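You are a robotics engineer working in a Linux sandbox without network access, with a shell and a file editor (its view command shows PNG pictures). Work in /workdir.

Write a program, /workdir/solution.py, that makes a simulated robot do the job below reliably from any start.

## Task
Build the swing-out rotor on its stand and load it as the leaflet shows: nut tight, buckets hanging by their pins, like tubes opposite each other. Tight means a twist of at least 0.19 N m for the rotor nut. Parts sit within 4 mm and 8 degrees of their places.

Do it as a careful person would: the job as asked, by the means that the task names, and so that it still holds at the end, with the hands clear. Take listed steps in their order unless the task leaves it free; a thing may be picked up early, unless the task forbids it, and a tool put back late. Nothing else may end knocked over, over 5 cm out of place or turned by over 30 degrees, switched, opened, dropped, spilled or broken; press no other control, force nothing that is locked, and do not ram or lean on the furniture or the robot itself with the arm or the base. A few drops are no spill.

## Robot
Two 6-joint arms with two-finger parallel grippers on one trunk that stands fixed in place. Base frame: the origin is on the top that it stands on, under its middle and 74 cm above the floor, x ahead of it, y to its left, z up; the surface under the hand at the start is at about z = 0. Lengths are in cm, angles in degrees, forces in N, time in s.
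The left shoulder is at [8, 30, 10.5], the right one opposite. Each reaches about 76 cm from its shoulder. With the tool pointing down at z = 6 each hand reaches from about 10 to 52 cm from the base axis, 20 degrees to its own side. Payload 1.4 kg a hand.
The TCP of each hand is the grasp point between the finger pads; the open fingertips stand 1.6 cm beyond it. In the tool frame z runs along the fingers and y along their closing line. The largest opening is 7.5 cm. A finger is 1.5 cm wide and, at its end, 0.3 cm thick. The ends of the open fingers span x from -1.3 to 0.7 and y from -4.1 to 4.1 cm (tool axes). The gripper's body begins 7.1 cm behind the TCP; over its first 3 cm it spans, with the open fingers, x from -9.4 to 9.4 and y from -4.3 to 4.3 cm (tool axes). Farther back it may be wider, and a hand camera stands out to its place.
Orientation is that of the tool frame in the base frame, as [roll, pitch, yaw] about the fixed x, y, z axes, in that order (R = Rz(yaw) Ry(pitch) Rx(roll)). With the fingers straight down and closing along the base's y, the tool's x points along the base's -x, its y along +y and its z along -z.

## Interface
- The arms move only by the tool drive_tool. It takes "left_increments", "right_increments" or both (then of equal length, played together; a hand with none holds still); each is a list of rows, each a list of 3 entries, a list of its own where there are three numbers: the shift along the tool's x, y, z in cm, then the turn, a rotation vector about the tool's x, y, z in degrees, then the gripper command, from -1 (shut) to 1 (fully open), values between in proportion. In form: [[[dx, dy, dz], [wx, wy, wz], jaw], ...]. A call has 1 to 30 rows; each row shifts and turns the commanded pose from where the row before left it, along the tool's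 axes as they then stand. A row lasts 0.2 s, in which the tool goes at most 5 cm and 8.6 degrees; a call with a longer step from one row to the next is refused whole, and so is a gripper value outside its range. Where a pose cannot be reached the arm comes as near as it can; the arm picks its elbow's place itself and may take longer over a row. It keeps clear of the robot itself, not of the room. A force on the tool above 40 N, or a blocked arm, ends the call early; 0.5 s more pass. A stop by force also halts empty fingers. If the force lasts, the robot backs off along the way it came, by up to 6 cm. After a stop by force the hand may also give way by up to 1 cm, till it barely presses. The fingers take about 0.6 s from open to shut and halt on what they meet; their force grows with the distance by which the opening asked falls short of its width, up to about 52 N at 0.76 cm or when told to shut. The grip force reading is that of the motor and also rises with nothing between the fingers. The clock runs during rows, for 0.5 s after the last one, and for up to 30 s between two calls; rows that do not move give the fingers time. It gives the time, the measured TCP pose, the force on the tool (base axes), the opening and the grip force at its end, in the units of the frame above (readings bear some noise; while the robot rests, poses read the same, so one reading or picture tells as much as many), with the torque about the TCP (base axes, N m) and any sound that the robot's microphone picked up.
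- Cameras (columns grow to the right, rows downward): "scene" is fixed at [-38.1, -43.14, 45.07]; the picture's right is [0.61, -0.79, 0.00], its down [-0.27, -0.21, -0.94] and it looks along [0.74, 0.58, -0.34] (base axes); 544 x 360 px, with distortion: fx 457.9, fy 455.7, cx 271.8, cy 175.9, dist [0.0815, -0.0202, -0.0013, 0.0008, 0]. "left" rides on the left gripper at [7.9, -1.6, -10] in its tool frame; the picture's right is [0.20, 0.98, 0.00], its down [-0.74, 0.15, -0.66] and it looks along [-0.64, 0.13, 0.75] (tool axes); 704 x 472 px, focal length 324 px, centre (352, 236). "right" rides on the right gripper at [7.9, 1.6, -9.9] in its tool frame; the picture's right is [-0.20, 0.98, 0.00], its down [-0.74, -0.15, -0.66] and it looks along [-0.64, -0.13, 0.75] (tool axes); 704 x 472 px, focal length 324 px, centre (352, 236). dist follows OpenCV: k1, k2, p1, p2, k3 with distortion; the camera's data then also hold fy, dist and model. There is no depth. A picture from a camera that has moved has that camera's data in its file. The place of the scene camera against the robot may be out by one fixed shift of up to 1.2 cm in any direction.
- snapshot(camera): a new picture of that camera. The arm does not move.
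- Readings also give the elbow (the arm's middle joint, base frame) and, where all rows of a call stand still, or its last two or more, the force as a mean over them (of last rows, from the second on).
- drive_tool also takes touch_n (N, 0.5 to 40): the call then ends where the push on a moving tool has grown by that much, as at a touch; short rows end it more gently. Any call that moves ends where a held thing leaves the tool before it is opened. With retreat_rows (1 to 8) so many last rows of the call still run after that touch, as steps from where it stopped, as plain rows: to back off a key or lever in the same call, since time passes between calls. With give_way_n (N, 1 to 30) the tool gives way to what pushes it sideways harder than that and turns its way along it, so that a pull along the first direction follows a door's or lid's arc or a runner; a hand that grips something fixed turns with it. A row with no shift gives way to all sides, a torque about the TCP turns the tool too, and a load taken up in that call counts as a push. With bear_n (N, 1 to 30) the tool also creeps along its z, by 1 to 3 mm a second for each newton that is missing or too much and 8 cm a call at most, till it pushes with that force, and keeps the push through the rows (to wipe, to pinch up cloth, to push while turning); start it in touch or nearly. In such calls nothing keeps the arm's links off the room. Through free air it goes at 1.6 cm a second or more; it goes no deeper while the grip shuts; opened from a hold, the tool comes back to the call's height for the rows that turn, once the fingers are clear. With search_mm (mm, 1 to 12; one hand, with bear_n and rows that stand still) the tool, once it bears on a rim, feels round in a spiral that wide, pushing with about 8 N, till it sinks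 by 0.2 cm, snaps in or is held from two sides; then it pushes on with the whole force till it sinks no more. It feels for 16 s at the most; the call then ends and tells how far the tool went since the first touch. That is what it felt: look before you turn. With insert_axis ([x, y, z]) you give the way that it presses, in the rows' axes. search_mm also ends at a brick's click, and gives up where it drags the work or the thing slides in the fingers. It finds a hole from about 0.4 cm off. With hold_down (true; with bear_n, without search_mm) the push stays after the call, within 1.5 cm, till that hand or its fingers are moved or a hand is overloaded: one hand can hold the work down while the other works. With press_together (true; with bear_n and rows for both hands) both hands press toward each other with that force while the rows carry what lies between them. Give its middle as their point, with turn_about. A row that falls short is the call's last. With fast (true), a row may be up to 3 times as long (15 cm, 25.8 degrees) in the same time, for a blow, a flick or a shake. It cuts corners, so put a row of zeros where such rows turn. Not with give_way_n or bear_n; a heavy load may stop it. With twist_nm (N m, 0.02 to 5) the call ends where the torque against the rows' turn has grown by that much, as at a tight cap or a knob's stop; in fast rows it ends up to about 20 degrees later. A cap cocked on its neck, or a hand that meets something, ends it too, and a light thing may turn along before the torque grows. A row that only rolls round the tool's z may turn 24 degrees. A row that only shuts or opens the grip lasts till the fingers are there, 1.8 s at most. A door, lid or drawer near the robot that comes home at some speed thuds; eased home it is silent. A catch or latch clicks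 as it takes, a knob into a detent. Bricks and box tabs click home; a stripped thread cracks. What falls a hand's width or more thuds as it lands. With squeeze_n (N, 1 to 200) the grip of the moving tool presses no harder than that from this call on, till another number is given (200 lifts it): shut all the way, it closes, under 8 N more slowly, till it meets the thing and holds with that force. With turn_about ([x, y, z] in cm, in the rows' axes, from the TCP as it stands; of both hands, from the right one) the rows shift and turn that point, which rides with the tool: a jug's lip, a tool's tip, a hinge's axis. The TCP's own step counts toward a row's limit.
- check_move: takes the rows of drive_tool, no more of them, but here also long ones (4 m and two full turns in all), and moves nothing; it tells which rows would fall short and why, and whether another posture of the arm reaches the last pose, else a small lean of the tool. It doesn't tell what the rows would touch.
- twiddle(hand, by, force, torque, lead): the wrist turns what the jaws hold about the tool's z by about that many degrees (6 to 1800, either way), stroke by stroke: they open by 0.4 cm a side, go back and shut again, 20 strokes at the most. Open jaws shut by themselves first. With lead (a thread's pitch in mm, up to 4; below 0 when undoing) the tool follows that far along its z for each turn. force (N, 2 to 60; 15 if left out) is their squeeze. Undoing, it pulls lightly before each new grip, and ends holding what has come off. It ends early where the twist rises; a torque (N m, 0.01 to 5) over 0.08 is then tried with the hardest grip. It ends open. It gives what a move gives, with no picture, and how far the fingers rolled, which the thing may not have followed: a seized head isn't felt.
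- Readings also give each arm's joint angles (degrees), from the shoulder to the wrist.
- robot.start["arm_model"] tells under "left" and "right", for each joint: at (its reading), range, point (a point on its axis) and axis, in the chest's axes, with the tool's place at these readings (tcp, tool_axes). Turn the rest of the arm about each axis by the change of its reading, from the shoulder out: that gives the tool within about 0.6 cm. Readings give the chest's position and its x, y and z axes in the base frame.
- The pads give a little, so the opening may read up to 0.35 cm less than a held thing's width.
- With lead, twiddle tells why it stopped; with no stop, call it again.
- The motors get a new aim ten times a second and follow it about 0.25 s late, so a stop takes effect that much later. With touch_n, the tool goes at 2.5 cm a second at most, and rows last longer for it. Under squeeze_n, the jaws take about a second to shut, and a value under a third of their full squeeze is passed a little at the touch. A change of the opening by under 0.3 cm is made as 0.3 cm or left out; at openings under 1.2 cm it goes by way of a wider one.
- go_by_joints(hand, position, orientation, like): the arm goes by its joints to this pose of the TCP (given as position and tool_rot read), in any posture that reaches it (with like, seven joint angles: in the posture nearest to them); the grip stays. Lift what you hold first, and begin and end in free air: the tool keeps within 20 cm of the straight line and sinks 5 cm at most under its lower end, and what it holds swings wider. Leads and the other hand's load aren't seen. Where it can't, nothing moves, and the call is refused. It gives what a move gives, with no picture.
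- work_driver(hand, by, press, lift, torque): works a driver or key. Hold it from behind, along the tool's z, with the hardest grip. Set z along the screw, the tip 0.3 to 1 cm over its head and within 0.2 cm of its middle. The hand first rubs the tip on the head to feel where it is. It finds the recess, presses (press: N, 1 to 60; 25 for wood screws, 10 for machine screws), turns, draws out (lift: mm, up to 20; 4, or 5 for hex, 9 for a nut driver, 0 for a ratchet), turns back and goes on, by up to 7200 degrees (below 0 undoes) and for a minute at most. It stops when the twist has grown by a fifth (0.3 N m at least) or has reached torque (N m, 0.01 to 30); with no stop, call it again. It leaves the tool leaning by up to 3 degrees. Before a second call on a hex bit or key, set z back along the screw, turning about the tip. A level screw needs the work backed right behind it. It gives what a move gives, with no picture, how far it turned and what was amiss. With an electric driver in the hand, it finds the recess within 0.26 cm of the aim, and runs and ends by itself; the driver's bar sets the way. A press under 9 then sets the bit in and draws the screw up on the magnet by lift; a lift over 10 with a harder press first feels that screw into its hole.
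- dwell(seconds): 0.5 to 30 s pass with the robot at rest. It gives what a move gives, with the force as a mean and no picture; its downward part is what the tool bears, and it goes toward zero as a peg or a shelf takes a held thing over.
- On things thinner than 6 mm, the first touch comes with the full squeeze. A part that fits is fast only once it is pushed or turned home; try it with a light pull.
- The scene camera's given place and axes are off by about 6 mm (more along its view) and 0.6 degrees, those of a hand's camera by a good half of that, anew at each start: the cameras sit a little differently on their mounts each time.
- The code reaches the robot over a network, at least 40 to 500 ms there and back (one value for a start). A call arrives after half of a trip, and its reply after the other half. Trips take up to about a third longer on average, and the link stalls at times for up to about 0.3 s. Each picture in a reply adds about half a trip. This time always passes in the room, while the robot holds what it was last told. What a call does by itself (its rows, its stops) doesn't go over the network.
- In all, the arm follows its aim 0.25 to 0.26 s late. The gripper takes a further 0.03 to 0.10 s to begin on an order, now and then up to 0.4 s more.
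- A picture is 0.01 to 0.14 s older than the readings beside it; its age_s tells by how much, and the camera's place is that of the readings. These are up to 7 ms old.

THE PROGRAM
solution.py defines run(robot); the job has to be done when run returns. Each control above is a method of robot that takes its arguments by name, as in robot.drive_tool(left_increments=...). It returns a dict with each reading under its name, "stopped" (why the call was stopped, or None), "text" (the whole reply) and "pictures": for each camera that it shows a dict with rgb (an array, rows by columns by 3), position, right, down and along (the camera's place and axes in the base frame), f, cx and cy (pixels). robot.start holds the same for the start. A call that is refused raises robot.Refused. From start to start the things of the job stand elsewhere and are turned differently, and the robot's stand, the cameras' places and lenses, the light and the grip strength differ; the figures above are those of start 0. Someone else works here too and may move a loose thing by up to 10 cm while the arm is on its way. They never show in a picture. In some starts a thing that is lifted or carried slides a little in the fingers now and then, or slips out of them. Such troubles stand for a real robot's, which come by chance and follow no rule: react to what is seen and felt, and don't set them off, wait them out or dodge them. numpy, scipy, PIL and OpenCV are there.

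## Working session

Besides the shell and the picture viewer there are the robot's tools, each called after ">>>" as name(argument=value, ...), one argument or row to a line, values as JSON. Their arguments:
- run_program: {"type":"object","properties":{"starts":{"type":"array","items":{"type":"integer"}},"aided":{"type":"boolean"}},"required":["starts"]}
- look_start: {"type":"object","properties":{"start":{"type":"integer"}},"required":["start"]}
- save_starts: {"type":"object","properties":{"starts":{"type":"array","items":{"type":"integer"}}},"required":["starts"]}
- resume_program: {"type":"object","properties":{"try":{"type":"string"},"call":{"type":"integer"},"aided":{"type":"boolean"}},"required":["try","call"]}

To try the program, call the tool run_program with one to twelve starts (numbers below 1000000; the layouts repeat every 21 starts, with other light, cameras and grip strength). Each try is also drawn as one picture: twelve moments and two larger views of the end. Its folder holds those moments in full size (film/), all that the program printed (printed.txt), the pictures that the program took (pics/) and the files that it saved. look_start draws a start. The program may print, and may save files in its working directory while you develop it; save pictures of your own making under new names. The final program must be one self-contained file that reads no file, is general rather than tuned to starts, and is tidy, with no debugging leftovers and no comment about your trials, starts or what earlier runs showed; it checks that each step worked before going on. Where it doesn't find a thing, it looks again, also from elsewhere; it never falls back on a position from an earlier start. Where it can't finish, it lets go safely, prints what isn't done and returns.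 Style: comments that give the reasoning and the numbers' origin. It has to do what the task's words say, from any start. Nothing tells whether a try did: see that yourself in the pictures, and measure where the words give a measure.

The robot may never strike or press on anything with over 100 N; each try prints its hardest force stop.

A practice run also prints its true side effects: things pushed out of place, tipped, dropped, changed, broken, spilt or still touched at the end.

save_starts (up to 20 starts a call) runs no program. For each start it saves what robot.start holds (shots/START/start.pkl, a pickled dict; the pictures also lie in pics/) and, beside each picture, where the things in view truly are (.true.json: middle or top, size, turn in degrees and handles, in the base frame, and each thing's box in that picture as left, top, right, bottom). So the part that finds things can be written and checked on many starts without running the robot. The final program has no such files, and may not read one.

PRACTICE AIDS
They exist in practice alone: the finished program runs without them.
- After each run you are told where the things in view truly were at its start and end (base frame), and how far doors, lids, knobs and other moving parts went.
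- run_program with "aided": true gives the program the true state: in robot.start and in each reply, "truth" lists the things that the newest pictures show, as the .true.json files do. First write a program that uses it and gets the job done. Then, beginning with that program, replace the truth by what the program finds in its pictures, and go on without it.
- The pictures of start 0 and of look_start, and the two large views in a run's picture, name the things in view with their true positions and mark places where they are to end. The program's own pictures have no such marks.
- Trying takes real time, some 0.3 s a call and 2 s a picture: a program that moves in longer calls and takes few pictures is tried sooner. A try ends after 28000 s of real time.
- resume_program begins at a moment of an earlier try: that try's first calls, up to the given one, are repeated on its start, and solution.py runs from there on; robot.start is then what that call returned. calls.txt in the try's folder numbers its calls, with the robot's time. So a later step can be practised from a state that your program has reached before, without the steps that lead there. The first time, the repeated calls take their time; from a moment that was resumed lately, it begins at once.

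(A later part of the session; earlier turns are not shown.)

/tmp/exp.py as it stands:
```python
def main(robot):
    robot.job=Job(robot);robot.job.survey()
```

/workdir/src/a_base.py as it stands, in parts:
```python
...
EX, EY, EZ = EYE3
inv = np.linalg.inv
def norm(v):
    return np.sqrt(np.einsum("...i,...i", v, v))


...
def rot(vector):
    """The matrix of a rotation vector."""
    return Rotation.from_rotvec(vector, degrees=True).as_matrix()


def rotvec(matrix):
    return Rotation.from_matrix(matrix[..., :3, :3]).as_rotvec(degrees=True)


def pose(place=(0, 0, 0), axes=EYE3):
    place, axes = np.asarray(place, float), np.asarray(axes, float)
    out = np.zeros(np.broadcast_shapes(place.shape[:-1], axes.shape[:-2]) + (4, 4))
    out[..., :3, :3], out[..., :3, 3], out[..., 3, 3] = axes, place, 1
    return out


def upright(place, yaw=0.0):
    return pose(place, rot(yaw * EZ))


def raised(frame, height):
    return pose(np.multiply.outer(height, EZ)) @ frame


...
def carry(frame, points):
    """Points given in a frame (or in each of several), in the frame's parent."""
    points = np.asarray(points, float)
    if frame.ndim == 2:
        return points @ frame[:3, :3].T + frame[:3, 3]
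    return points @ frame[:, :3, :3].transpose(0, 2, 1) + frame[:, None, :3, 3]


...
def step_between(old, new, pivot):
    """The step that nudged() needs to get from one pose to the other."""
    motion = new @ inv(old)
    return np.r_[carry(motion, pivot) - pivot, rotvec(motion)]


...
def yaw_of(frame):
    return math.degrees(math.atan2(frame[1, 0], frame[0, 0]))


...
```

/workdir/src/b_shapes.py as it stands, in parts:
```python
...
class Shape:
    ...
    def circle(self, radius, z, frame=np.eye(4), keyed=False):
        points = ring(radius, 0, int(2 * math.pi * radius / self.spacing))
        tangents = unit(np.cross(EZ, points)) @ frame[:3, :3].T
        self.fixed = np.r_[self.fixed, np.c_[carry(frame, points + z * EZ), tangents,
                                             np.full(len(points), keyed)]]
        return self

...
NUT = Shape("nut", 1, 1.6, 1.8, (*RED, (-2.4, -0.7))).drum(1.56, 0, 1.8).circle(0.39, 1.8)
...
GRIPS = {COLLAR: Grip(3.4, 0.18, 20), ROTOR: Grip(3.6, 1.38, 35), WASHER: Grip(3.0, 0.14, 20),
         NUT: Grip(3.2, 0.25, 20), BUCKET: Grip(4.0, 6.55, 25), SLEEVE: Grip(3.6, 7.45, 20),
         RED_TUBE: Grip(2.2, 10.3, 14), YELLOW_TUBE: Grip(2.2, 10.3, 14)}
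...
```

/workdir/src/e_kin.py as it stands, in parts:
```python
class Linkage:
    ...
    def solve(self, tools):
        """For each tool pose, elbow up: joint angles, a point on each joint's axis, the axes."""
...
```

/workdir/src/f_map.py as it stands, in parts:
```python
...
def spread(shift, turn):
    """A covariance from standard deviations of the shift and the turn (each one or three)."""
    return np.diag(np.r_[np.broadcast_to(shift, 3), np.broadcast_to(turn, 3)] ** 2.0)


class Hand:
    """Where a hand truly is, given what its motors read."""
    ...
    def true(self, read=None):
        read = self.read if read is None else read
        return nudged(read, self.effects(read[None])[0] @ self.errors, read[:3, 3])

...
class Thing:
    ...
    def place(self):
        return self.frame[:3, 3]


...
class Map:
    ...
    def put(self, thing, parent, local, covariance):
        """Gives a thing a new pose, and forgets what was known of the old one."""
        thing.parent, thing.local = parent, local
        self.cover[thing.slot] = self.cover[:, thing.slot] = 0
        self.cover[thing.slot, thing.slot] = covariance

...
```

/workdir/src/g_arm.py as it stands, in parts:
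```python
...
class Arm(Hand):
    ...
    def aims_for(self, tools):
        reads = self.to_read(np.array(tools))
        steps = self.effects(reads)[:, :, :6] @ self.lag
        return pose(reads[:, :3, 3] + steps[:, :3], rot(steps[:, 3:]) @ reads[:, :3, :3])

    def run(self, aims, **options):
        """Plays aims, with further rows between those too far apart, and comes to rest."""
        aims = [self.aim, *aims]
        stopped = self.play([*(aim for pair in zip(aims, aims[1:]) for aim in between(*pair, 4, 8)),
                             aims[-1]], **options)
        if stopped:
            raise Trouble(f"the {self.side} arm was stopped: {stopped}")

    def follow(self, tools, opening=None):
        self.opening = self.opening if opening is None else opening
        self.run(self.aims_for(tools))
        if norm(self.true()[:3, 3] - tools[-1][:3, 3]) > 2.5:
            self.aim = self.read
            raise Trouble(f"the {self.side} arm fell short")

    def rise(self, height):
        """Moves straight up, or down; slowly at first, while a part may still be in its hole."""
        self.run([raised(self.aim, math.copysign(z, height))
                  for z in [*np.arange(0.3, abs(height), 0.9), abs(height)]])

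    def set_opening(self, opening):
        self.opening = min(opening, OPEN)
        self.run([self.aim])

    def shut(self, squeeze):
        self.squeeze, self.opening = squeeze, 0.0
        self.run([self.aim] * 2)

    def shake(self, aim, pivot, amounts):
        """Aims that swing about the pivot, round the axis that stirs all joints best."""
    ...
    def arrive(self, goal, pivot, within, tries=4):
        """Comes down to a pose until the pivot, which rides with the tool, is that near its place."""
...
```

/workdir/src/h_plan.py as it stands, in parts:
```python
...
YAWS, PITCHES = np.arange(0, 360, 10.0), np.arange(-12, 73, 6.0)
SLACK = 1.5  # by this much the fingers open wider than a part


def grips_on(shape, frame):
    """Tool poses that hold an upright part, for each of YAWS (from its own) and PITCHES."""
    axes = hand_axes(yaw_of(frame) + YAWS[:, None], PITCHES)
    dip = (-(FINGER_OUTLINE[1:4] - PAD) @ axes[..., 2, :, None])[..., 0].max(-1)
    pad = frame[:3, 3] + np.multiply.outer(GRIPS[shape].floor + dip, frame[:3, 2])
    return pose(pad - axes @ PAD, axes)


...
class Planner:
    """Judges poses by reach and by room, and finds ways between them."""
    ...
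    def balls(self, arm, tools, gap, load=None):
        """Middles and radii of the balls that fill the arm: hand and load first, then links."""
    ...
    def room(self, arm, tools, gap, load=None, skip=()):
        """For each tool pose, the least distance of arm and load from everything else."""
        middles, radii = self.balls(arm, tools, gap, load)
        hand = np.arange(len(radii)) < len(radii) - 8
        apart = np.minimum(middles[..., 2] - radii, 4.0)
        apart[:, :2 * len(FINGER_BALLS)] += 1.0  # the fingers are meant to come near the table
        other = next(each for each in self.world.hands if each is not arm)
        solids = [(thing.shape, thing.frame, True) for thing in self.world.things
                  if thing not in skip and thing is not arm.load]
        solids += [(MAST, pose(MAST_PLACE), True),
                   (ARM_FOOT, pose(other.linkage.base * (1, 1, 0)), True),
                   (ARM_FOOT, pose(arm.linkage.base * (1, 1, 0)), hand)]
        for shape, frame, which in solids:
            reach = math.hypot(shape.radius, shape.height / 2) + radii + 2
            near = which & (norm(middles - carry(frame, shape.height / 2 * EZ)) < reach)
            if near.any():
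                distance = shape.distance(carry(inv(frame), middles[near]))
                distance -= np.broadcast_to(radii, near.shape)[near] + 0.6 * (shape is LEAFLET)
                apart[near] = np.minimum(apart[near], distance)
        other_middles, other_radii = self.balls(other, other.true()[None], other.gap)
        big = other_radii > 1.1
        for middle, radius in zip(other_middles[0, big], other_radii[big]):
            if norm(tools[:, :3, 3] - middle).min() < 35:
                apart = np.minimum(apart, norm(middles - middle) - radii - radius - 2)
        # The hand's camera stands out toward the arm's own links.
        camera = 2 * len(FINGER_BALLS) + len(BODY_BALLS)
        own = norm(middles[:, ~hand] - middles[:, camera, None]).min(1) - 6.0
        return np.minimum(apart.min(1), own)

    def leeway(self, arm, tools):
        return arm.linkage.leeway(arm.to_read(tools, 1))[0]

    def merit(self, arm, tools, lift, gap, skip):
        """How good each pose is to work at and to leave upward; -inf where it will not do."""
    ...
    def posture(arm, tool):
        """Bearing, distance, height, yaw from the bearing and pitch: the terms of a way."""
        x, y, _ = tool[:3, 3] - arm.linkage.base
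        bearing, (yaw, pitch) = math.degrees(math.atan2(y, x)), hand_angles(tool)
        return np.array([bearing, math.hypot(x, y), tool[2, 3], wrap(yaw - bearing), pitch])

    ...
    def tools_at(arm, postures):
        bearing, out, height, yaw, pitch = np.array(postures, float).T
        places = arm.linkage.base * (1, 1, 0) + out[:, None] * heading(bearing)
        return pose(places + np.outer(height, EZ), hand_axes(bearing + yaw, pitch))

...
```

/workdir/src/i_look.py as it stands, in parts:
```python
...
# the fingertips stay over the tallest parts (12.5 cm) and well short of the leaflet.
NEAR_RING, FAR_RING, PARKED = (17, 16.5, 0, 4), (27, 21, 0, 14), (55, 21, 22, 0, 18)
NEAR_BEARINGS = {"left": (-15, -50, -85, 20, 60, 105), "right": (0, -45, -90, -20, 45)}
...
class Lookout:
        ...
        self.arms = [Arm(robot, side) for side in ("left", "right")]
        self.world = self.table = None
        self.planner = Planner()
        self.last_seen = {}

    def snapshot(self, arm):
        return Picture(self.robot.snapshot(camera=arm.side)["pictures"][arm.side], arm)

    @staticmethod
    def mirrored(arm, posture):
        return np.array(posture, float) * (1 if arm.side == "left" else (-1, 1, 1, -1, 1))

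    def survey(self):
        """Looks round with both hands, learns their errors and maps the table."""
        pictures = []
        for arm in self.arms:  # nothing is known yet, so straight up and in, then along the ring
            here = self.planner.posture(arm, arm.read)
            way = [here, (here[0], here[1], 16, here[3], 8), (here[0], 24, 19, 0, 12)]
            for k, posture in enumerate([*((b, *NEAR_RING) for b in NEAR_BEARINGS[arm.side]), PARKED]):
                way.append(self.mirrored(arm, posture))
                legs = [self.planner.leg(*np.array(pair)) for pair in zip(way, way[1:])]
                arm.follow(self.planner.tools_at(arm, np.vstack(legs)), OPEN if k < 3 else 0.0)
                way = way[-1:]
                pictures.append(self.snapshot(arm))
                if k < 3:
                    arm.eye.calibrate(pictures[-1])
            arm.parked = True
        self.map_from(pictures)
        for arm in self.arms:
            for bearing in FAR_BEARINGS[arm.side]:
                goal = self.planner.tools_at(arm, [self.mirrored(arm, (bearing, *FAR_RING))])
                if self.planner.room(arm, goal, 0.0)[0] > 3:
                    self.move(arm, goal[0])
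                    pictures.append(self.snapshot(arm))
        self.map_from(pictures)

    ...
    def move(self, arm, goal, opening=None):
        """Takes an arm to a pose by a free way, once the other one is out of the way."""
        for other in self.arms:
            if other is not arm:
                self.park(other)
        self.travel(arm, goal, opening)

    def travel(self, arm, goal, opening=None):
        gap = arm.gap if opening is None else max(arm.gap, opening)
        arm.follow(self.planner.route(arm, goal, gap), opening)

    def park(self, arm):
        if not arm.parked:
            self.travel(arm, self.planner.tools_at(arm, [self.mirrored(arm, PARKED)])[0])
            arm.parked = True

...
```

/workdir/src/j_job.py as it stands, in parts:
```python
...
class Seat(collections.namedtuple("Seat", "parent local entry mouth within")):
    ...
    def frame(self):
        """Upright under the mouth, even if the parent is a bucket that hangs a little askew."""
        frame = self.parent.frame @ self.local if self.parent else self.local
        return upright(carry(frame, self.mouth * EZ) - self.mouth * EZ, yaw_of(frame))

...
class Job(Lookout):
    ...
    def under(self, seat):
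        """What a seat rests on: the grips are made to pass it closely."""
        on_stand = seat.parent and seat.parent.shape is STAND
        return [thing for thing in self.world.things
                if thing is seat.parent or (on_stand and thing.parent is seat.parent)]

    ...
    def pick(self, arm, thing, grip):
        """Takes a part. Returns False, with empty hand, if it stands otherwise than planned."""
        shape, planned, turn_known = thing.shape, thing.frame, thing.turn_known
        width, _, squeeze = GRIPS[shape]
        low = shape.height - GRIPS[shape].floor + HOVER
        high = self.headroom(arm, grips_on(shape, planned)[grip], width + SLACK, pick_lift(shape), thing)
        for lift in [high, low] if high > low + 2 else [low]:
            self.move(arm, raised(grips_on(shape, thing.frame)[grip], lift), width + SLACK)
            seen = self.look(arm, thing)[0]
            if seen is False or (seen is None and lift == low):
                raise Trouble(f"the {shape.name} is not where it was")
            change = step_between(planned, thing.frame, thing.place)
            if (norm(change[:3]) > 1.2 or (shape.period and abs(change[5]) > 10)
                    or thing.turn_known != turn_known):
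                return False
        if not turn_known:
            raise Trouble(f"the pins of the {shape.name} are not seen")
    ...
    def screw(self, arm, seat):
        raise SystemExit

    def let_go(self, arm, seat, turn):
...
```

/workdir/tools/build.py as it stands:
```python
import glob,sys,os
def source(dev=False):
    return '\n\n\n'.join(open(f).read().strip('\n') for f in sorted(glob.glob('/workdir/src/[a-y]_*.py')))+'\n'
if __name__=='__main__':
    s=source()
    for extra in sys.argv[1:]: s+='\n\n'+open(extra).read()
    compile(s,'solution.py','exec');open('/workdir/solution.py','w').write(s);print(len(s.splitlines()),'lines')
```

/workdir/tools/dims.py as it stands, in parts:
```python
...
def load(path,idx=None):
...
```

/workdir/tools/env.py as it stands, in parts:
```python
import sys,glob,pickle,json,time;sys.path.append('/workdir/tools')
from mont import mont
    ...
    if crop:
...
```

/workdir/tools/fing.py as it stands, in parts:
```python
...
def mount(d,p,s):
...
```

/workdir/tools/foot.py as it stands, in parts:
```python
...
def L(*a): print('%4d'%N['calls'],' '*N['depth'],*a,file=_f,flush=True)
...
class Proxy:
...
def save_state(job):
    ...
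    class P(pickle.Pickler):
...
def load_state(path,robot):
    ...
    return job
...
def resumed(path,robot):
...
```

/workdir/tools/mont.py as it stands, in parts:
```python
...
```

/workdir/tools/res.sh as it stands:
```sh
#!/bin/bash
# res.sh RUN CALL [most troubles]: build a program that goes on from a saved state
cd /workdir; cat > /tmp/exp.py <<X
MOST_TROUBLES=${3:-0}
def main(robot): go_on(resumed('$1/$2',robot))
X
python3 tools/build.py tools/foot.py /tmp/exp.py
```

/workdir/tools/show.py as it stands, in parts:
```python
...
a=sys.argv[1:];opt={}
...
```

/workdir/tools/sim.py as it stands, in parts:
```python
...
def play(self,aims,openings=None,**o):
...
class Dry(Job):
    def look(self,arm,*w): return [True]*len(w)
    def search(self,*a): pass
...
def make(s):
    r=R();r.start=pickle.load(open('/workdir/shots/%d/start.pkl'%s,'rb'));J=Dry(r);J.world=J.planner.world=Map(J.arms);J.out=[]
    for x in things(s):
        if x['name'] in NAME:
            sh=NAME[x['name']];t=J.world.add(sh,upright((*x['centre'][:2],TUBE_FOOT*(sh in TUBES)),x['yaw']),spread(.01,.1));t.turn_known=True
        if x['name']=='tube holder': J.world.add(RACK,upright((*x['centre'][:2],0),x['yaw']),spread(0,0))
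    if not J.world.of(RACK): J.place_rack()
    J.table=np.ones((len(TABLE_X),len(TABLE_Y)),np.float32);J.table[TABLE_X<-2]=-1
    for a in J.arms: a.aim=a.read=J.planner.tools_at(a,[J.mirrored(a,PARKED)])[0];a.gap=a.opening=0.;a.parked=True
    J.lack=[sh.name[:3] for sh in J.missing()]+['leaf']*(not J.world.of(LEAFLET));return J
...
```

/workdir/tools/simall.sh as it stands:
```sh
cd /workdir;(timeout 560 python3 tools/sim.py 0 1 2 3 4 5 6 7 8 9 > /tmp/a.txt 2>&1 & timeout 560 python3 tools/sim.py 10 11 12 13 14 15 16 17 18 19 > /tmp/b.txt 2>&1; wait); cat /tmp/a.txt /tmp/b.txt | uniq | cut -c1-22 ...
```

```bash
cd /workdir && python3 - <<'E'
p='src/h_plan.py';s=open(p).read()
s=s.replace('''        other_middles, other_radii = self.balls(other, other.true()[None], other.gap)
''','''        # One arm moves at a time, while the other is parked.
        other_middles, other_radii = self.balls(other, self.parking(other)[None], 0.0)
''')
s=s.replace('''    @staticmethod
    def leg(start, end):''','''    def parking(self, arm):
        return self.tools_at(arm, [mirrored(arm, PARKED)])[0]

    @staticmethod
    def leg(start, end):''')
s=s.replace('''def grips_on(''','''def mirrored(arm, posture):
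    """A posture of the left arm, as Planner.posture() gives it, for either arm."""
    return np.array(posture, float) * (1 if arm.side == "left" else (-1, 1, 1, -1, 1))


def grips_on(''')
s=s.replace("SLACK = 1.5","PARKED = (55, 21, 22, 0, 18)\nSLACK = 1.5")
open(p,'w').write(s)
p='src/i_look.py';s=open(p).read()
s=s.replace("NEAR_RING, FAR_RING, PARKED = (17, 16.5, 0, 4), (27, 21, 0, 14), (55, 21, 22, 0, 18)","NEAR_RING, FAR_RING = (17, 16.5, 0, 4), (27, 21, 0, 14)")
s=s.replace('''    @staticmethod
    def mirrored(arm, posture):
        return np.array(posture, float) * (1 if arm.side == "left" else (-1, 1, 1, -1, 1))

''','').replace("self.planner.tools_at(arm, [self.mirrored(arm, PARKED)])[0]","self.planner.parking(arm)").replace("self.mirrored(","mirrored(")
open(p,'w').write(s)
p='src/j_job.py';s=open(p).read()
s=s.replace('''            self.move(arm, raised(grips_on(shape, thing.frame)[grip], lift), width + SLACK)
''','''            goal = raised(grips_on(shape, thing.frame)[grip], lift)
            if lift == high or high <= low + 2:
                self.move(arm, goal, width + SLACK)
            else:
                arm.follow([goal])
''')
s=s.replace('''        raise SystemExit
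''','''        """Runs the held nut down the stud, stroke by stroke, and tightens it."""
        nut, (width, _, squeeze) = arm.load, GRIPS[NUT]
        first, last = self.sweep(arm, seat)
        held = inv(upright(nut.place)) @ arm.true()

        def tools(start, end, height):
            turns = np.linspace(start, end, int(abs(end - start) / 7) + 2)
            return pose(seat.frame[:3, 3] + height * EZ, rot(np.outer(turns, EZ))) @ held

        arm.rise(-0.5)
        arm.follow(tools(0, first, seat.mouth - 0.3))
        height = seat.mouth - 0.1
        for stroke in range(45):
            stopped = arm.play(arm.aims_for(tools(first, last, height - 0.2)), twist_nm=0.3)
            L('stroke',stroke,'%.0f..%.0f'%(first,last),'ended %.0f'%yaw_of(arm.true()@inv(held)),'h %.2f'%height,arm.reply[arm.side+'_ft_torque'],arm.reply[arm.side+'_contact_force'],stopped)
            at = yaw_of(arm.true() @ inv(held))
            arm.set_opening(width + SLACK)
            arm.load = None
            self.world.put(nut, seat.parent, raised(seat.local, height), spread((0.03, 0.03, 0.15), 0.5))
            if stroke < 2:
                self.look(arm, nut, *seat.chain)
            arm.follow(tools(at, first, height))
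            self.look(arm, nut, *seat.chain)
            height = nut.place[2] - seat.frame[2, 3]
            L([(x['name'],x['centre'],x['yaw']) for x in N['truth'] if x['name'] in ('rotor nut','rotor stand','rotor')])
            if stopped and height < 0.15 or stroke==3: save_state(self)
            if stopped and height < 0.15:
                raise SystemExit
            arm.arrive(tools(first, first, height)[0], nut.place, 0.15, tries=2)
            arm.shut(squeeze)

    def sweep(self, arm, seat):
        """The turns about the stud, from the present one, between which the hand can go."""
        turns = np.arange(-130, 131, 5.0)
        tools = pose(seat.frame[:3, 3], rot(np.outer(turns, EZ))) @ inv(upright(arm.load.place)) @ arm.true()
        free = np.isfinite(self.planner.merit(arm, tools, seat.mouth + arm.DROP + 0.3,
                                              GRIPS[NUT].width + SLACK, self.under(seat)))
        return [side * 5.0 * min(np.cumprod(free[len(turns) // 2 + side::side]).sum() - 1, 18)
                for side in (1, -1)]
''')
open(p,'w').write(s)
E
sed -i 's/J.mirrored(/mirrored(/' tools/sim.py tools/replay.py; bash tools/simall.sh
```

```text
0 [35. 19.] [] cL6 rL6 wL30 sweep[90, -90] nL6 bL18 bL12 bL12 bL12 sL18 sL18 sL18 sL42 yL42 rR42 rL54 yL42 3s
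1 [28.  6.] [] cL6 rL6 wR18 sweep[85, -80] nL18 bL18 bL12 bL12 bL12 sL18 sR18 sL24 sR24 yR30 rR24 rR42 yR30 3s
2 [33. 16.] [] cL6 rL6 wL12 sweep[90, -90] nL6 bL12 bL12 bL12 bL12 sL18 sL18 sL18 sR36 yL24 rL30 rL36 yL24 4s
3 [31. 18.] [] cL36 rL6 wL6 sweep[90, -90] nL6 bL12 bL12 bL12 bL18 sL18 sL18 sL18 sL18 yL30 rR42 rL48 yL36 4s
4 [33.  8.] [] cR24 rL12 wL6 sweep[80, -75] nL18 bL18 bL18 bL18 bL30 sL24 sL18 sL36 sR24 yL36 rR30 rR48 yR30 3s
5 [33. 14.] [] cL6 rL6 wR30 sweep[85, -75] nL24 bL12 bL12 bL12 bL18 sL18 sL18 sL18 sL36 yR36 rR54 rR36 yR54 3s
no free way for the left arm
6 [33. 18.] [] cL6 rL6 wL6 sweep[90, -90] nL6 bL12 bL12 bL12 bL24 sL18 sL18 sR36 sR30* sL18 yL30 rL54 yL36 4s
7 [33. 14.] [] cL6 rL6 wL24 sweep[85, -90] nL12 bL18 bL12 bL12 bL12 sL18 sL18 sL18 sL18 yL36 rR36 rL48 yL42 3s
no free way for the left arm
8 [39. 22.] [] cL12 rL12 wL36 sweep[75, -80] nL30 bL18 bL36 bL36 bL48* bL12 sL24 sL18 sL18 sL18 yL30 rL30 rL24 yL24 4s
9 [40. 18.] [] cL12 rL12 wL12 sweep[75, -80] nL12 bL18 bL18 bL18 bL12 sL24 sL24 sL30 sR42 yL30 rL30 rL36 yL24 3s
10 [30.  2.] [] cR12 rL12 wL12 sweep[50, -55] nR12 bL18 bL18 bL18 bL12 sR24 sR18 sR30 sR24 yR30 rR24 rR36 yR30 3s
11 [38. 15.] [] cL6 rL12 wL6 sweep[85, -75] nL6 bL30 bL36 bL60* bL18 bL60* bL12 sL24 sL24 sL18 sL24 yL30 rL36 rL36 yL36 4s
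12 [27. 16.] [] cR30 rL6 wL0 sweep[90, -90] nL12 bL12 bL12 bL12 bL12 sL18 sL18 sL18 sR36 yL36 rR30 rL54 yL42 3s
13 [37. 11.] [] cL12 rL12 wL24 sweep[75, -75] nL12 bL18 bL18 bL12 bL24 sL24 sL24 sL42 sR30 yL30 rR36 rL54 yL36 3s
14 [28. 28.] [] cL12 rL6 wL6 sweep[90, -90] nL0 bL12 bL12 bL18 bL36 sL18 sL18 sL18 sR12* sL24 yL24 rL36 rL36 yL30 4s
15 [40. 15.] [] cL12 rL12 wL12 sweep[65, -75] nL12 bL18 bL18 bL18 bL18 sL24 sL24 sL18 sL18 yL36 rL48 rR42 yL42 3s
no free way for the left arm
16 [37. 15.] [] cL6 rL12 wL6 sweep[90, -90] nL6 bL18 bL18 bL18 bL24 sL24 sL24 sL36 sR36 yL30 rR42 yL36 3s
17 [34. 14.] [] cL6 rL6 wL18 sweep[90, -90] nL6 bL12 bL12 bL12 bL12 sL18 sL24 sL30 sR30 yL24 rL30 rL36 yL24 3s
18 [30. 21.] [] cL6 rL6 wL0 sweep[90, -90] nL12 bL12 bL12 bL18 bL24 sL18 sL18 sL18 sL18 yL30 rL42 rL48 yL36 3s
19 [30. 16.] [] cL6 rL6 wL6 sweep[90, -90] nL0 bL12 bL12 bL18 bL12 sL18 sL18 sR30 sR12* sL18 yL24 rL36 rR36 yL30 4s
```

```bash
cd /workdir && tail -2 runs/013_start0/calls.txt; ls runs/013_start0/*.pkl | grep state; tools/res.sh 013 124
```

```text
125 295.3 s drive_tool
126 295.6 s snapshot
runs/013_start0/state0083.pkl
runs/013_start0/state0124.pkl
1948 lines
```

>>> resume_program(
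  try="013_start0",
  call=124,
  aided=true,
)

```text
start 0: the program ran to its end; ended at 297 s after 4 calls; force stops 0; side effects: none; picture: runs/016_start0/film.png
truly, at the start (base frame, cm): rotor stand middle [35.1, 18.9, 6.3], turned -13.0 degrees; collar middle [33.8, 2.3, 0.6], turned -135.0 degrees; rotor middle [20.4, 39.6, 1.3], turned 86.0 degrees; thick washer middle [24.2, 21.9, 0.4], turned -73.0 degrees; swing bucket middle [12.7, 56.7, 4.0], turned -167.0 degrees; tube sleeve middle [38.7, 30.3, 4.3], turned 139.0 degrees; yellow tube middle [46.4, -3.7, 6.6], turned -101.0 degrees; swing bucket middle [20.7, 61.7, 4.0], turned -8.0 degrees; tube sleeve middle [18.0, 9.5, 4.3], turned -111.0 degrees; red tube middle [43.9, -16.7, 6.6], turned -101.0 degrees; swing bucket middle [41.5, 46.6, 4.0], turned -25.0 degrees; tube sleeve middle [35.3, -22.6, 4.3], turned -45.0 degrees; yellow tube middle [45.6, -8.1, 6.6], turned -101.0 degrees; swing bucket middle [42.6, 37.1, 4.0], turned 100.0 degrees; tube sleeve middle [14.9, -14.1, 4.3], turned -22.0 degrees; red tube middle [44.8, -12.4, 6.6], turned -101.0 degrees
truly, at the end (base frame, cm): rotor stand middle [35.1, 18.9, 6.3], turned -13.0 degrees; collar middle [35.1, 18.9, 7.2], turned -106.0 degrees; rotor middle [35.1, 18.9, 9.1], turned -15.0 degrees; thick washer middle [24.2, 21.9, 0.4], turned -73.0 degrees; swing bucket middle [12.7, 56.7, 4.0], turned -167.0 degrees; tube sleeve middle [38.7, 30.3, 4.3], turned 139.0 degrees; yellow tube middle [46.4, -3.7, 6.6], turned -101.0 degrees; tube sleeve middle [18.0, 9.5, 4.3], turned -111.0 degrees; swing bucket middle [41.5, 46.6, 4.0], turned -25.0 degrees; yellow tube middle [45.6, -8.1, 6.6], turned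 -101.0 degrees; swing bucket middle [42.6, 37.1, 4.0], turned 100.0 degrees; tube sleeve middle [14.9, -14.1, 4.3], turned -22.0 degrees; red tube middle [44.8, -12.4, 6.6], turned -101.0 degrees; rotor nut middle [20.6, -6.9, 0.9], turned 59.0 degrees; leaflet middle [62.1, 24.0, 13.3], turned -96.0 degrees; tube holder middle [45.2, -10.2, 3.5], turned -101.0 degrees
EXC TypeError("can't multiply sequence by non-int of type 'numpy.bool'")
```

```bash
cd /workdir && cut -c1-220 runs/016_start0/dev.txt | grep -v 'arrive z1[12]' | head -90
```

```text
 124  search (washer) ->  
 124  === state saved ((washer))
 124   plan washer[24.1 21.9 -0. ] seat(stand [35.1 18.8 10.4]) -> (5.24,L,(0,8),seat(stand [35.1 18.8 10.4])) 
 126    look#0 l [True] was q1.00 s0.30 x2
 128    look#1 l [True] was q0.84 s1.00 x2
 128    arrive z1.7 
 128    g
    try: r=f(self,*a,**k)
           ~^^^^^^^^^^^^^
  File "solution.py", line 1622, in pick
    arm.arrive(goal, goal[:3, 3], 0.12, tries=2)
    ~~~~~~~~~~^^^^^^^^^^^^^^^^^^^^^^^^^^^^^^^^^^
  File "solution.py", line 1868, in arrive
    try: _arr(self,goal,pivot,*a,**k)
         ~~~~^^^^^^^^^^^^^^^^^^^^^^^^
  File "solution.py", line 1096, in arrive
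    self.run([above, top, *(self.shake(top, pivot + self.DROP * EZ, self.SHAKE) * rough),
                            ~~~~~~~~~~~~~~~~~~~~~~~~~~~~~~~~~~~~~~~~~~~~~~~~~~~~^~~~~~~
TypeError: can't multiply sequence by non-int of type 'numpy.bool'

 128    cpu 1 pics 2
```

```bash
cd /workdir && python3 - <<'E'
p='src/g_arm.py';s=open(p).read()
s=s.replace('''            self.run([above, top, *(self.shake(top, pivot + self.DROP * EZ, self.SHAKE) * rough),
                      *raised(aim, self.DROP * np.array([0.7, 0.4, 0.2, 0.07, 0]))])''','''            swing = self.shake(top, pivot + self.DROP * EZ, self.SHAKE) if rough else []
            self.run([above, top, *swing, *raised(aim, self.DROP * np.array([0.7, 0.4, 0.2, 0.07, 0]))])''')
open(p,'w').write(s)
E
tools/res.sh 013 124
cat > tools/last.sh <<'E'
#!/bin/bash
cd /workdir; d=$(ls -d runs/* | tail -1); echo $d; cut -c1-${W:-200} $d/dev.txt | grep -v -e 'search (' -e '=== state' -e 'fit_one.*->' -e 'insert ->' | tail -n ${1:-90}
E
chmod +x tools/last.sh
```

```text
1948 lines
```

>>> resume_program(
  try="013_start0",
  call=124,
  aided=true,
)

```text
start 0: the program ran to its end; ended at 329 s after 14 calls; force stops 0; side effects: none; picture: runs/017_start0/film.png
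truly, at the start (base frame, cm): rotor stand middle [35.1, 18.9, 6.3], turned -13.0 degrees; collar middle [33.8, 2.3, 0.6], turned -135.0 degrees; rotor middle [20.4, 39.6, 1.3], turned 86.0 degrees; thick washer middle [24.2, 21.9, 0.4], turned -73.0 degrees; swing bucket middle [12.7, 56.7, 4.0], turned -167.0 degrees; tube sleeve middle [38.7, 30.3, 4.3], turned 139.0 degrees; yellow tube middle [46.4, -3.7, 6.6], turned -101.0 degrees; swing bucket middle [20.7, 61.7, 4.0], turned -8.0 degrees; tube sleeve middle [18.0, 9.5, 4.3], turned -111.0 degrees; red tube middle [43.9, -16.7, 6.6], turned -101.0 degrees; swing bucket middle [41.5, 46.6, 4.0], turned -25.0 degrees; tube sleeve middle [35.3, -22.6, 4.3], turned -45.0 degrees; yellow tube middle [45.6, -8.1, 6.6], turned -101.0 degrees; swing bucket middle [42.6, 37.1, 4.0], turned 100.0 degrees; tube sleeve middle [14.9, -14.1, 4.3], turned -22.0 degrees; red tube middle [44.8, -12.4, 6.6], turned -101.0 degrees
truly, at the end (base frame, cm): rotor stand middle [35.1, 18.9, 6.3], turned -13.0 degrees; collar middle [35.1, 18.9, 7.2], turned -106.0 degrees; rotor middle [35.1, 18.9, 9.1], turned -15.0 degrees; thick washer middle [24.2, 21.9, 0.4], turned -73.0 degrees; swing bucket middle [12.7, 56.7, 4.0], turned -167.0 degrees; tube sleeve middle [38.7, 30.3, 4.3], turned 139.0 degrees; yellow tube middle [46.4, -3.7, 6.6], turned -101.0 degrees; tube sleeve middle [18.0, 9.5, 4.3], turned -111.0 degrees; swing bucket middle [41.5, 46.6, 4.0], turned -25.0 degrees; yellow tube middle [45.6, -8.1, 6.6], turned -101.0 degrees; swing bucket middle [42.6, 37.1, 4.0], turned 100.0 degrees; tube sleeve middle [14.9, -14.1, 4.3], turned -22.0 degrees; red tube middle [44.8, -12.4, 6.6], turned -101.0 degrees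; rotor nut middle [20.6, -6.9, 0.9], turned 59.0 degrees; leaflet middle [62.1, 24.0, 13.3], turned -96.0 degrees; tube holder middle [45.2, -10.2, 3.5], turned -101.0 degrees
the fingers missed the washer
EXC Trouble('the fingers missed the washer')
```

```bash
cd /workdir && tools/last.sh 400 | head -100
```

```text
runs/017_start0
 124   plan washer[24.1 21.9 -0. ] seat(stand [35.1 18.8 10.4]) -> (5.24,L,(0,8),seat(stand [35.1 18.8 10.4])) 
 126    look#0 l [True] was q1.00 s0.28 x2
 128    look#1 l [True] was q0.76 s1.00 x2
 130    arrive z1.7 [ -2.4   0.8 -17.7] [ -2.2   1.  -17.6] rot 1.0
 131    look#2 l [True] was q0.77 s1.00 x2
 133    arrive z1.7 [ -2.6   1.9 -19.3] [ -2.1   2.4 -17.6] rot 0.5
 134    look#3 l [True] was q0.70 s1.00 x2
 136    arrive z1.7 [ -2.4   1.3 -19. ] [ -3.2   1.7 -19. ] rot 0.5
 137    look#4 l [True] was q0.78 s1.00 x3
 138   pick L washer[24.1 21.9  0. ] (0,8) !! the fingers missed the washer
 138  fit_one (washer) !! the fingers missed the washer
 138  the fingers missed the washer
 138  cpu 1 pics 5
```

```bash
cd /workdir && python3 tools/show.py 017 1 4 && python3 - <<'E'
exec(open('/workdir/tools/env.py').read())
import os;os.chdir('/tmp');exec(open('/workdir/tools/foot.py').read())
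J=load_state('/workdir/runs/013_start0/state0124.pkl',None);a=J.arms[0];print(a.lag,step_between(a.read,a.aim,a.read[:3,3]))
d=pickle.load(open('/workdir/runs/017_start0/look004.pkl','rb'));t=d['camera']@inv(d['mount']);print(Planner.posture(a,t),a.linkage.solve(t[None])[0])
E
```

```text
[-0.66 -0.76 -0.3  -0.22  0.46 -0.73] [ 0.04 -0.24  0.81 -0.07 -1.03  0.19]
[-24.72  19.65   3.59  16.04  35.71] [[ 32.11 -39.8  154.83  31.65 103.68  19.21]]
```

View /workdir/pics/show.png

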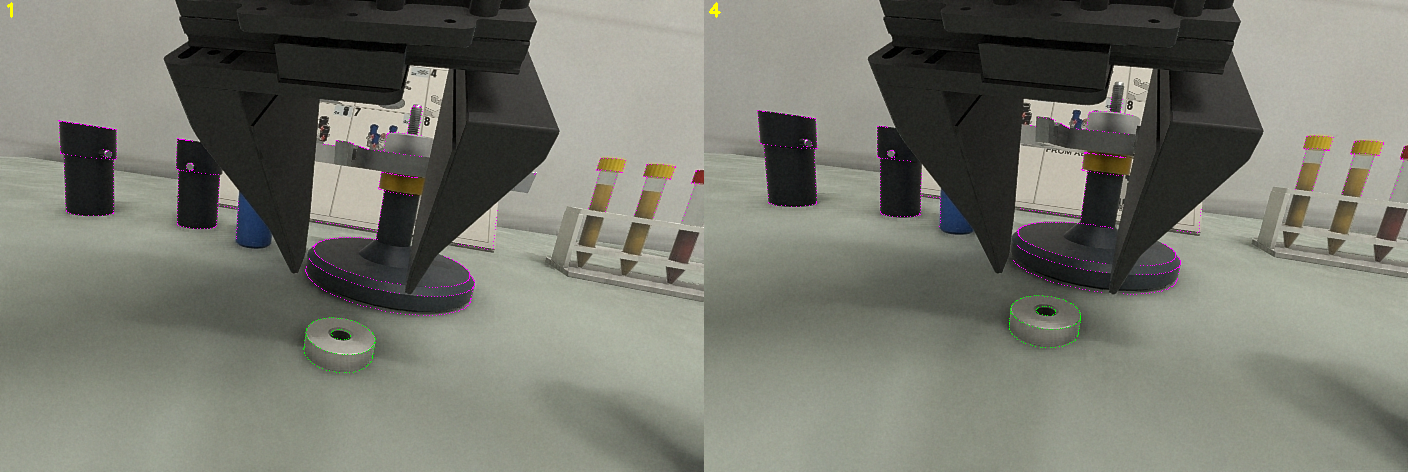

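```bash
cd /workdir && cat > /tmp/exp.py <<'E'
def main(robot):
    job=resumed('013/124',robot);arm=job.arms[0];P=job.planner
    job.travel(arm,P.tools_at(arm,[(0,28,22,0,20)])[0])
    def ask(post):
        tools=[arm.aim,*P.tools_at(arm,[(post[0],30,14,post[3]/2,20),post])]
        rows=[[s[:3,3].tolist(),rotvec(s).tolist(),0.2] for s in (inv(a)@b for a,b in zip(tools,tools[1:]))]
        return robot.check_move(left_increments=rows)
    for post in ((-24,19.65,1.7,16,36),(-24,25,1.7,16,36)):
        r=ask(post);L(r.keys(),r['text'])
    rng=np.random.default_rng(0);out=[]
    while len(out)<500:
        post=np.array([rng.uniform(-120,120),rng.uniform(9,30) if len(out)%5 else rng.uniform(28,45),rng.uniform(1,26),rng.uniform(-100,100)*rng.random(),rng.uniform(-12,70)])
        t=P.tools_at(arm,[post])
        if arm.linkage.leeway(t)[0][0]<1: continue
        keep=job.world.things;job.world.things=[];room=P.room(arm,t,4.5)[0];job.world.things=keep
        if -2<room and (room<3.5 or rng.random()<0.1): out.append((post,room,ask(post)['text']))
    pickle.dump(out,open('self.pkl','wb'))
E
python3 tools/build.py tools/foot.py /tmp/exp.py
```

```text
1963 lines
```

>>> resume_program(
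  try="013_start0",
  call=124,
)

```text
start 0: the program ran to its end; ended at 447 s after 503 calls; force stops 0; side effects: none; picture: runs/018_start0/film.png
truly, at the start (base frame, cm): rotor stand middle [35.1, 18.9, 6.3], turned -13.0 degrees; collar middle [33.8, 2.3, 0.6], turned -135.0 degrees; rotor middle [20.4, 39.6, 1.3], turned 86.0 degrees; thick washer middle [24.2, 21.9, 0.4], turned -73.0 degrees; swing bucket middle [12.7, 56.7, 4.0], turned -167.0 degrees; tube sleeve middle [38.7, 30.3, 4.3], turned 139.0 degrees; yellow tube middle [46.4, -3.7, 6.6], turned -101.0 degrees; swing bucket middle [20.7, 61.7, 4.0], turned -8.0 degrees; tube sleeve middle [18.0, 9.5, 4.3], turned -111.0 degrees; red tube middle [43.9, -16.7, 6.6], turned -101.0 degrees; swing bucket middle [41.5, 46.6, 4.0], turned -25.0 degrees; tube sleeve middle [35.3, -22.6, 4.3], turned -45.0 degrees; yellow tube middle [45.6, -8.1, 6.6], turned -101.0 degrees; swing bucket middle [42.6, 37.1, 4.0], turned 100.0 degrees; tube sleeve middle [14.9, -14.1, 4.3], turned -22.0 degrees; red tube middle [44.8, -12.4, 6.6], turned -101.0 degrees
truly, at the end (base frame, cm): rotor stand middle [35.1, 18.9, 6.3], turned -13.0 degrees; rotor middle [35.1, 18.9, 9.1], turned -15.0 degrees; thick washer middle [24.2, 21.9, 0.4], turned -73.0 degrees; swing bucket middle [12.7, 56.7, 4.0], turned -167.0 degrees; tube sleeve middle [38.7, 30.3, 4.3], turned 139.0 degrees; yellow tube middle [46.4, -3.7, 6.6], turned -101.0 degrees; swing bucket middle [20.7, 61.7, 4.0], turned -8.0 degrees; tube sleeve middle [18.0, 9.5, 4.3], turned -111.0 degrees; red tube middle [43.9, -16.7, 6.6], turned -101.0 degrees; swing bucket middle [41.5, 46.6, 4.0], turned -25.0 degrees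; tube sleeve middle [35.3, -22.6, 4.3], turned -45.0 degrees; yellow tube middle [45.6, -8.1, 6.6], turned -101.0 degrees; swing bucket middle [42.6, 37.1, 4.0], turned 100.0 degrees; tube sleeve middle [14.9, -14.1, 4.3], turned -22.0 degrees; red tube middle [44.8, -12.4, 6.6], turned -101.0 degrees; rotor nut middle [20.6, -6.9, 0.9], turned 59.0 degrees
```

```bash
cd /workdir && W=700 tools/last.sh 20; python3 - <<'E'
import pickle,re,collections,glob
o=pickle.load(open(glob.glob('/workdir/runs/018*/self.pkl')[0],'rb'))
for t,n in collections.Counter(re.sub(r'-?[\d.]+','#',x[2])[:260] for x in o).most_common(12): print(n,t)
E
```

```text
runs/018_start0
 126  dict_keys(['stopped', 'text', 'left hand would fall short', 'pictures']) left hand would fall short: row 2 (row 2: the arm would meet the robot's body; short by 1.5 cm and 2.0 degrees; no clear posture reaches the last pose from here; it does with the tool turned by [2.0, 15.0, 0.0] degrees about the base axes)
 127  dict_keys(['stopped', 'text', 'every row is in reach', 'pictures']) every row is in reach
 627  cpu 2 pics 0
373 every row is in reach
59 left hand would fall short: row # (row #: the arm would meet the robot's body; short by # cm and # degrees; no clear posture reaches the last pose from here; it does with the tool turned by [#, #, #] degrees about the base axes)
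28 left hand would fall short: row #, # (row #: the arm would meet the robot's body; short by # cm and # degrees; another posture of the arm reaches the last pose)
19 left hand would fall short: row #, # (row #: the arm would meet the robot's body; short by # cm and # degrees; no clear posture reaches the last pose from here; it does with the tool turned by [#, #, #] degrees about the base axes)
11 left hand would fall short: row # (row #: the arm would meet the robot's body; short by # cm and # degrees; another posture of the arm reaches the last pose)
6 left hand would fall short: row # (row #: the arm would meet the robot's body; short by # cm and # degrees; no clear posture reaches the last pose from here)
4 left hand would fall short: row #, # (row #: the arm would meet the robot's body; short by # cm and # degrees; no clear posture reaches the last pose from here)
```

```bash
cd /workdir && python3 - <<'E'
exec(open('/workdir/tools/env.py').read())
import re
o=pickle.load(open(glob.glob('/workdir/runs/018*/self.pkl')[0],'rb'))
st=pickle.load(open('/workdir/shots/0/start.pkl','rb'));a=Hand(st,'left')
P=np.array([x[0] for x in o]);room=np.array([x[1] for x in o]);bad=np.array(['short' in x[2] for x in o]);r1=np.array(['row 1' in x[2] for x in o])
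print('row1 bearings',np.sort(P[r1,0]).round()[::4])
T=Planner.tools_at(a,P);cam=carry(T,[a.eye.mount[:3,3]])[:,0];ang,J,_=a.linkage.solve(T)
cr=norm((cam-a.linkage.base)[:,:2])
ok=(P[:,0]>-70)&~r1
for lo in np.arange(-2,4,0.5):
    m=ok&(room>=lo)&(room<lo+.5);print(lo,m.sum(),bad[m].sum(),end=' | ')
print()
for i in np.where(ok&bad&(room>-0.3))[0]: print(P[i].round(),'room %.1f'%room[i],'cam r %.1f z %.1f'%(cr[i],cam[i,2]),ang[i].round(),re.search(r'short by ([\d.]+)',o[i][2])[1])
print('mast side')
for i in np.where(~ok&~r1&bad&(room>-0.3))[0]: print(P[i].round(),'room %.1f'%room[i],T[i,:3,3].round(),re.search(r'short by ([\d.]+)',o[i][2])[1])
m=ok&~bad;print('good, cam low:',sorted([(round(r,1),round(z)) for r,z in zip(cr[m],cam[m,2]) if z<16])[:25])
E
```

```text
row1 bearings [-120. -117. -115. -113. -112. -110. -108. -106. -104. -102. -100.  -98.  -96.  -93.]
-2.0 9 7 | -1.5 15 12 | -1.0 18 14 | -0.5 18 8 | 0.0 18 1 | 0.5 41 4 | 1.0 29 1 | 1.5 48 2 | 2.0 44 1 | 2.5 28 1 | 3.0 32 1 | 3.5 5 0 | 
[ 79.   9.  10. -55.  10.] room -0.2 cam r 7.3 z 18.5 [-73. -42. 135.  80.  82. -48.] 0.4
[79. 24.  8.  0. 57.] room 2.8 cam r 11.3 z 6.2 [-79. -53. 162.  14.  90.   0.] 0.6
[103.  14.   3.  58.  18.] room 2.5 cam r 13.7 z 10.0 [-99. -34. 149.  56. 106.  60.] 0.3
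[71. 21. 11. -1. 62.] room 0.6 cam r 9.1 z 8.8 [-72. -67. 158.  27.  89.  -1.] 0.3
[70. 12. 11. -3. 21.] room 0.2 cam r 1.6 z 17.4 [-70. -46. 135.  69.  89.  -3.] 2.4
[93. 22.  7.  2. 64.] room 0.9 cam r 9.9 z 3.9 [-90. -70. 170.  16.  94.   2.] 2.2
[-41.  23.   4.  -0.  47.] room 2.0 cam r 10.5 z 5.1 [ 41. -43. 161.  15.  89.  -0.] 0.6
[74. 12.  3. 93.  9.] room 1.0 cam r 16.6 z 11.6 [-82. -35. 149.  65.  99.  85.] 2.2
[ 65.  24.   5. -18.  48.] room 3.3 cam r 11.8 z 5.6 [-76. -37. 157.  16.  69. -20.] 1.0
[ 77.  16.   2. -69.  43.] room 1.6 cam r 14.8 z 3.9 [-107.  -19.  149.   59.   48. -102.] 0.6
[35. 19. 12. 14. 58.] room -0.0 cam r 8.3 z 11.1 [-14. -65. 150.  42. 119.  21.] 1.0
[113.  14.  13.  -1.  30.] room 1.0 cam r 2.3 z 17.5 [-114.  -51.  134.   66.   90.   -1.] 0.5
[62. 11.  6. -8. -1.] room -0.0 cam r 3.0 z 16.5 [-59. -25. 138.  68.  90.  -5.] 3.4
[-29.  20.   9.  15.  54.] room 0.9 cam r 9.3 z 8.1 [ 45. -60. 157.  34. 115.  20.] 0.8
mast side
[-74.  24.   1.   0.  39.] room 0.6 [12.  7.  1.] 2.4
[-78.  21.   8.  -3.  51.] room 0.1 [11.  9.  8.] 1.3
[-91.  35.   7.  -8.  -2.] room 0.4 [ 6. -5.  7.] 5.1
[-77.  20.   5. -15.  28.] room 0.1 [10. 10.  5.] 1.1
[-86.  10.   6.  46.  -9.] room 2.0 [ 7. 20.  6.] 3.6
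[-94.  40.   8.   3.  11.] room -0.1 [  3. -10.   8.] 10.8
[-89.  28.   6.   0.  46.] room -0.2 [6. 2. 6.] 0.4
good, cam low: [(np.float64(5.9), 15), (np.float64(7.1), 14), (np.float64(7.2), 15), (np.float64(7.3), 12), (np.float64(7.8), 15), (np.float64(7.9), 10), (np.float64(7.9), 13), (np.float64(8.0), 9), (np.float64(8.0), 15), (np.float64(8.3), 11), (np.float64(8.4), 4), (np.float64(8.5), 14), (np.float64(8.5), 14), (np.float64(8.7), 14), (np.float64(8.7), 14), (np.float64(8.9), 2), (np.float64(8.9), 14), (np.float64(8.9), 15), (np.float64(9.0), 7), (np.float64(9.0), 9), (np.float64(9.0), 12), (np.float64(9.0), 15), (np.float64(9.1), 9), (np.float64(9.1), 10), (np.float64(9.3), 14)]
```

```bash
cd /workdir && python3 - <<'E'
exec(open('/workdir/tools/env.py').read())
import re
from scipy.optimize import differential_evolution as de
o=pickle.load(open(glob.glob('/workdir/runs/018*/self.pkl')[0],'rb'))+[(np.array((-24,19.65,1.7,16,36)),0.5,'short by 1.5')]
st=pickle.load(open('/workdir/shots/0/start.pkl','rb'));a=Hand(st,'left')
P=np.array([x[0] for x in o]);bad=np.array(['short' in x[2] for x in o]);r1=np.array(['row 1' in x[2] for x in o])
ok=(P[:,0]>-65)&~r1;P,bad=P[ok],bad[ok];T=Planner.tools_at(a,P);print(len(P),bad.sum(),a.linkage.base,a.eye.mount[:3,3])
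def dist(v):
    A,B=carry(T,[v[:3],v[3:6]]).transpose(1,0,2);d=1e9
    for s in np.linspace(0,1,5):
        p=A+s*(B-A);d=np.minimum(d,norm(np.c_[p[:,0]-v[6],p[:,1]-v[7],np.maximum(p[:,2]-v[8],0)]))
    return d
def cost(v):
    d=dist(v)-v[9];return np.logaddexp(0,np.where(bad,d,-d)*3).sum()
for seed in (0,1):
  r=de(cost,[(-5,14),(-6,6),(-22,0)]*2+[(2,10),(27,33),(0,20),(3,14)],seed=seed,maxiter=300,popsize=12,tol=1e-3)
  d=dist(r.x)-r.x[9];print(r.x.round(1),r.fun,'bad but far',np.sort(d[bad])[-6:],'good but near',np.sort(d[~bad])[:6])
E
```

```text
354 53 [ 6.   29.98 10.5 ] [ 7.91 -1.61 -9.93]
[ -0.8   1.1   0.    7.6  -2.  -11.6   4.7  29.5   9.   10. ] 79.84706949107527 bad but far [0.94 1.26 1.41 1.6  3.   4.12] good but near [-2.08 -1.3  -1.28 -1.08 -0.79 -0.78]
[ -0.7   1.1   0.    7.6  -2.  -11.6   4.7  29.5   9.    9.9] 79.84164604868616 bad but far [0.94 1.25 1.47 1.59 3.04 4.14] good but near [-2.07 -1.28 -1.27 -1.07 -0.79 -0.79]
```

```bash
cd /workdir && python3 - <<'E'
exec(open('/workdir/tools/env.py').read())
import re
o=pickle.load(open(glob.glob('/workdir/runs/018*/self.pkl')[0],'rb'))+[(np.array((-24,19.65,1.7,16,36)),0.5,'short by 1.5')]
st=pickle.load(open('/workdir/shots/0/start.pkl','rb'));a=Hand(st,'left')
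P=np.array([x[0] for x in o]);bad=np.array(['short' in x[2] for x in o]);r1=np.array(['row 1' in x[2] for x in o])
ok=(P[:,0]>-65)&~r1;P,bad=P[ok],bad[ok];T=Planner.tools_at(a,P);ang,J,_=a.linkage.solve(T);cam=carry(T,[a.eye.mount[:3,3]])[:,0]-a.linkage.base*(1,1,0);tcp=T[:,:3,3]-a.linkage.base*(1,1,0)
im=np.full((440,1320,3),255,np.uint8)
def dots(k,x,y):
    for u,v,b in zip(x,y,bad): cv2.circle(im,(int(440*k+u),int(440-v)),3,(0,0,255) if b else (0,160,0),-1)
    cv2.rectangle(im,(440*k,0),(440*k+439,439),0)
dots(0,20*norm(cam[:,:2]),14*cam[:,2]);m=cam[:,2]<14
dots(1,np.where(m,220+13*cam[:,0],-9999),220+13*cam[:,1]);dots(2,(ang[:,2]-100)*5.5,(ang[:,3]+20)*4)
cv2.imwrite('/workdir/pics/a.png',im)
E
```

```text
(no output)
```

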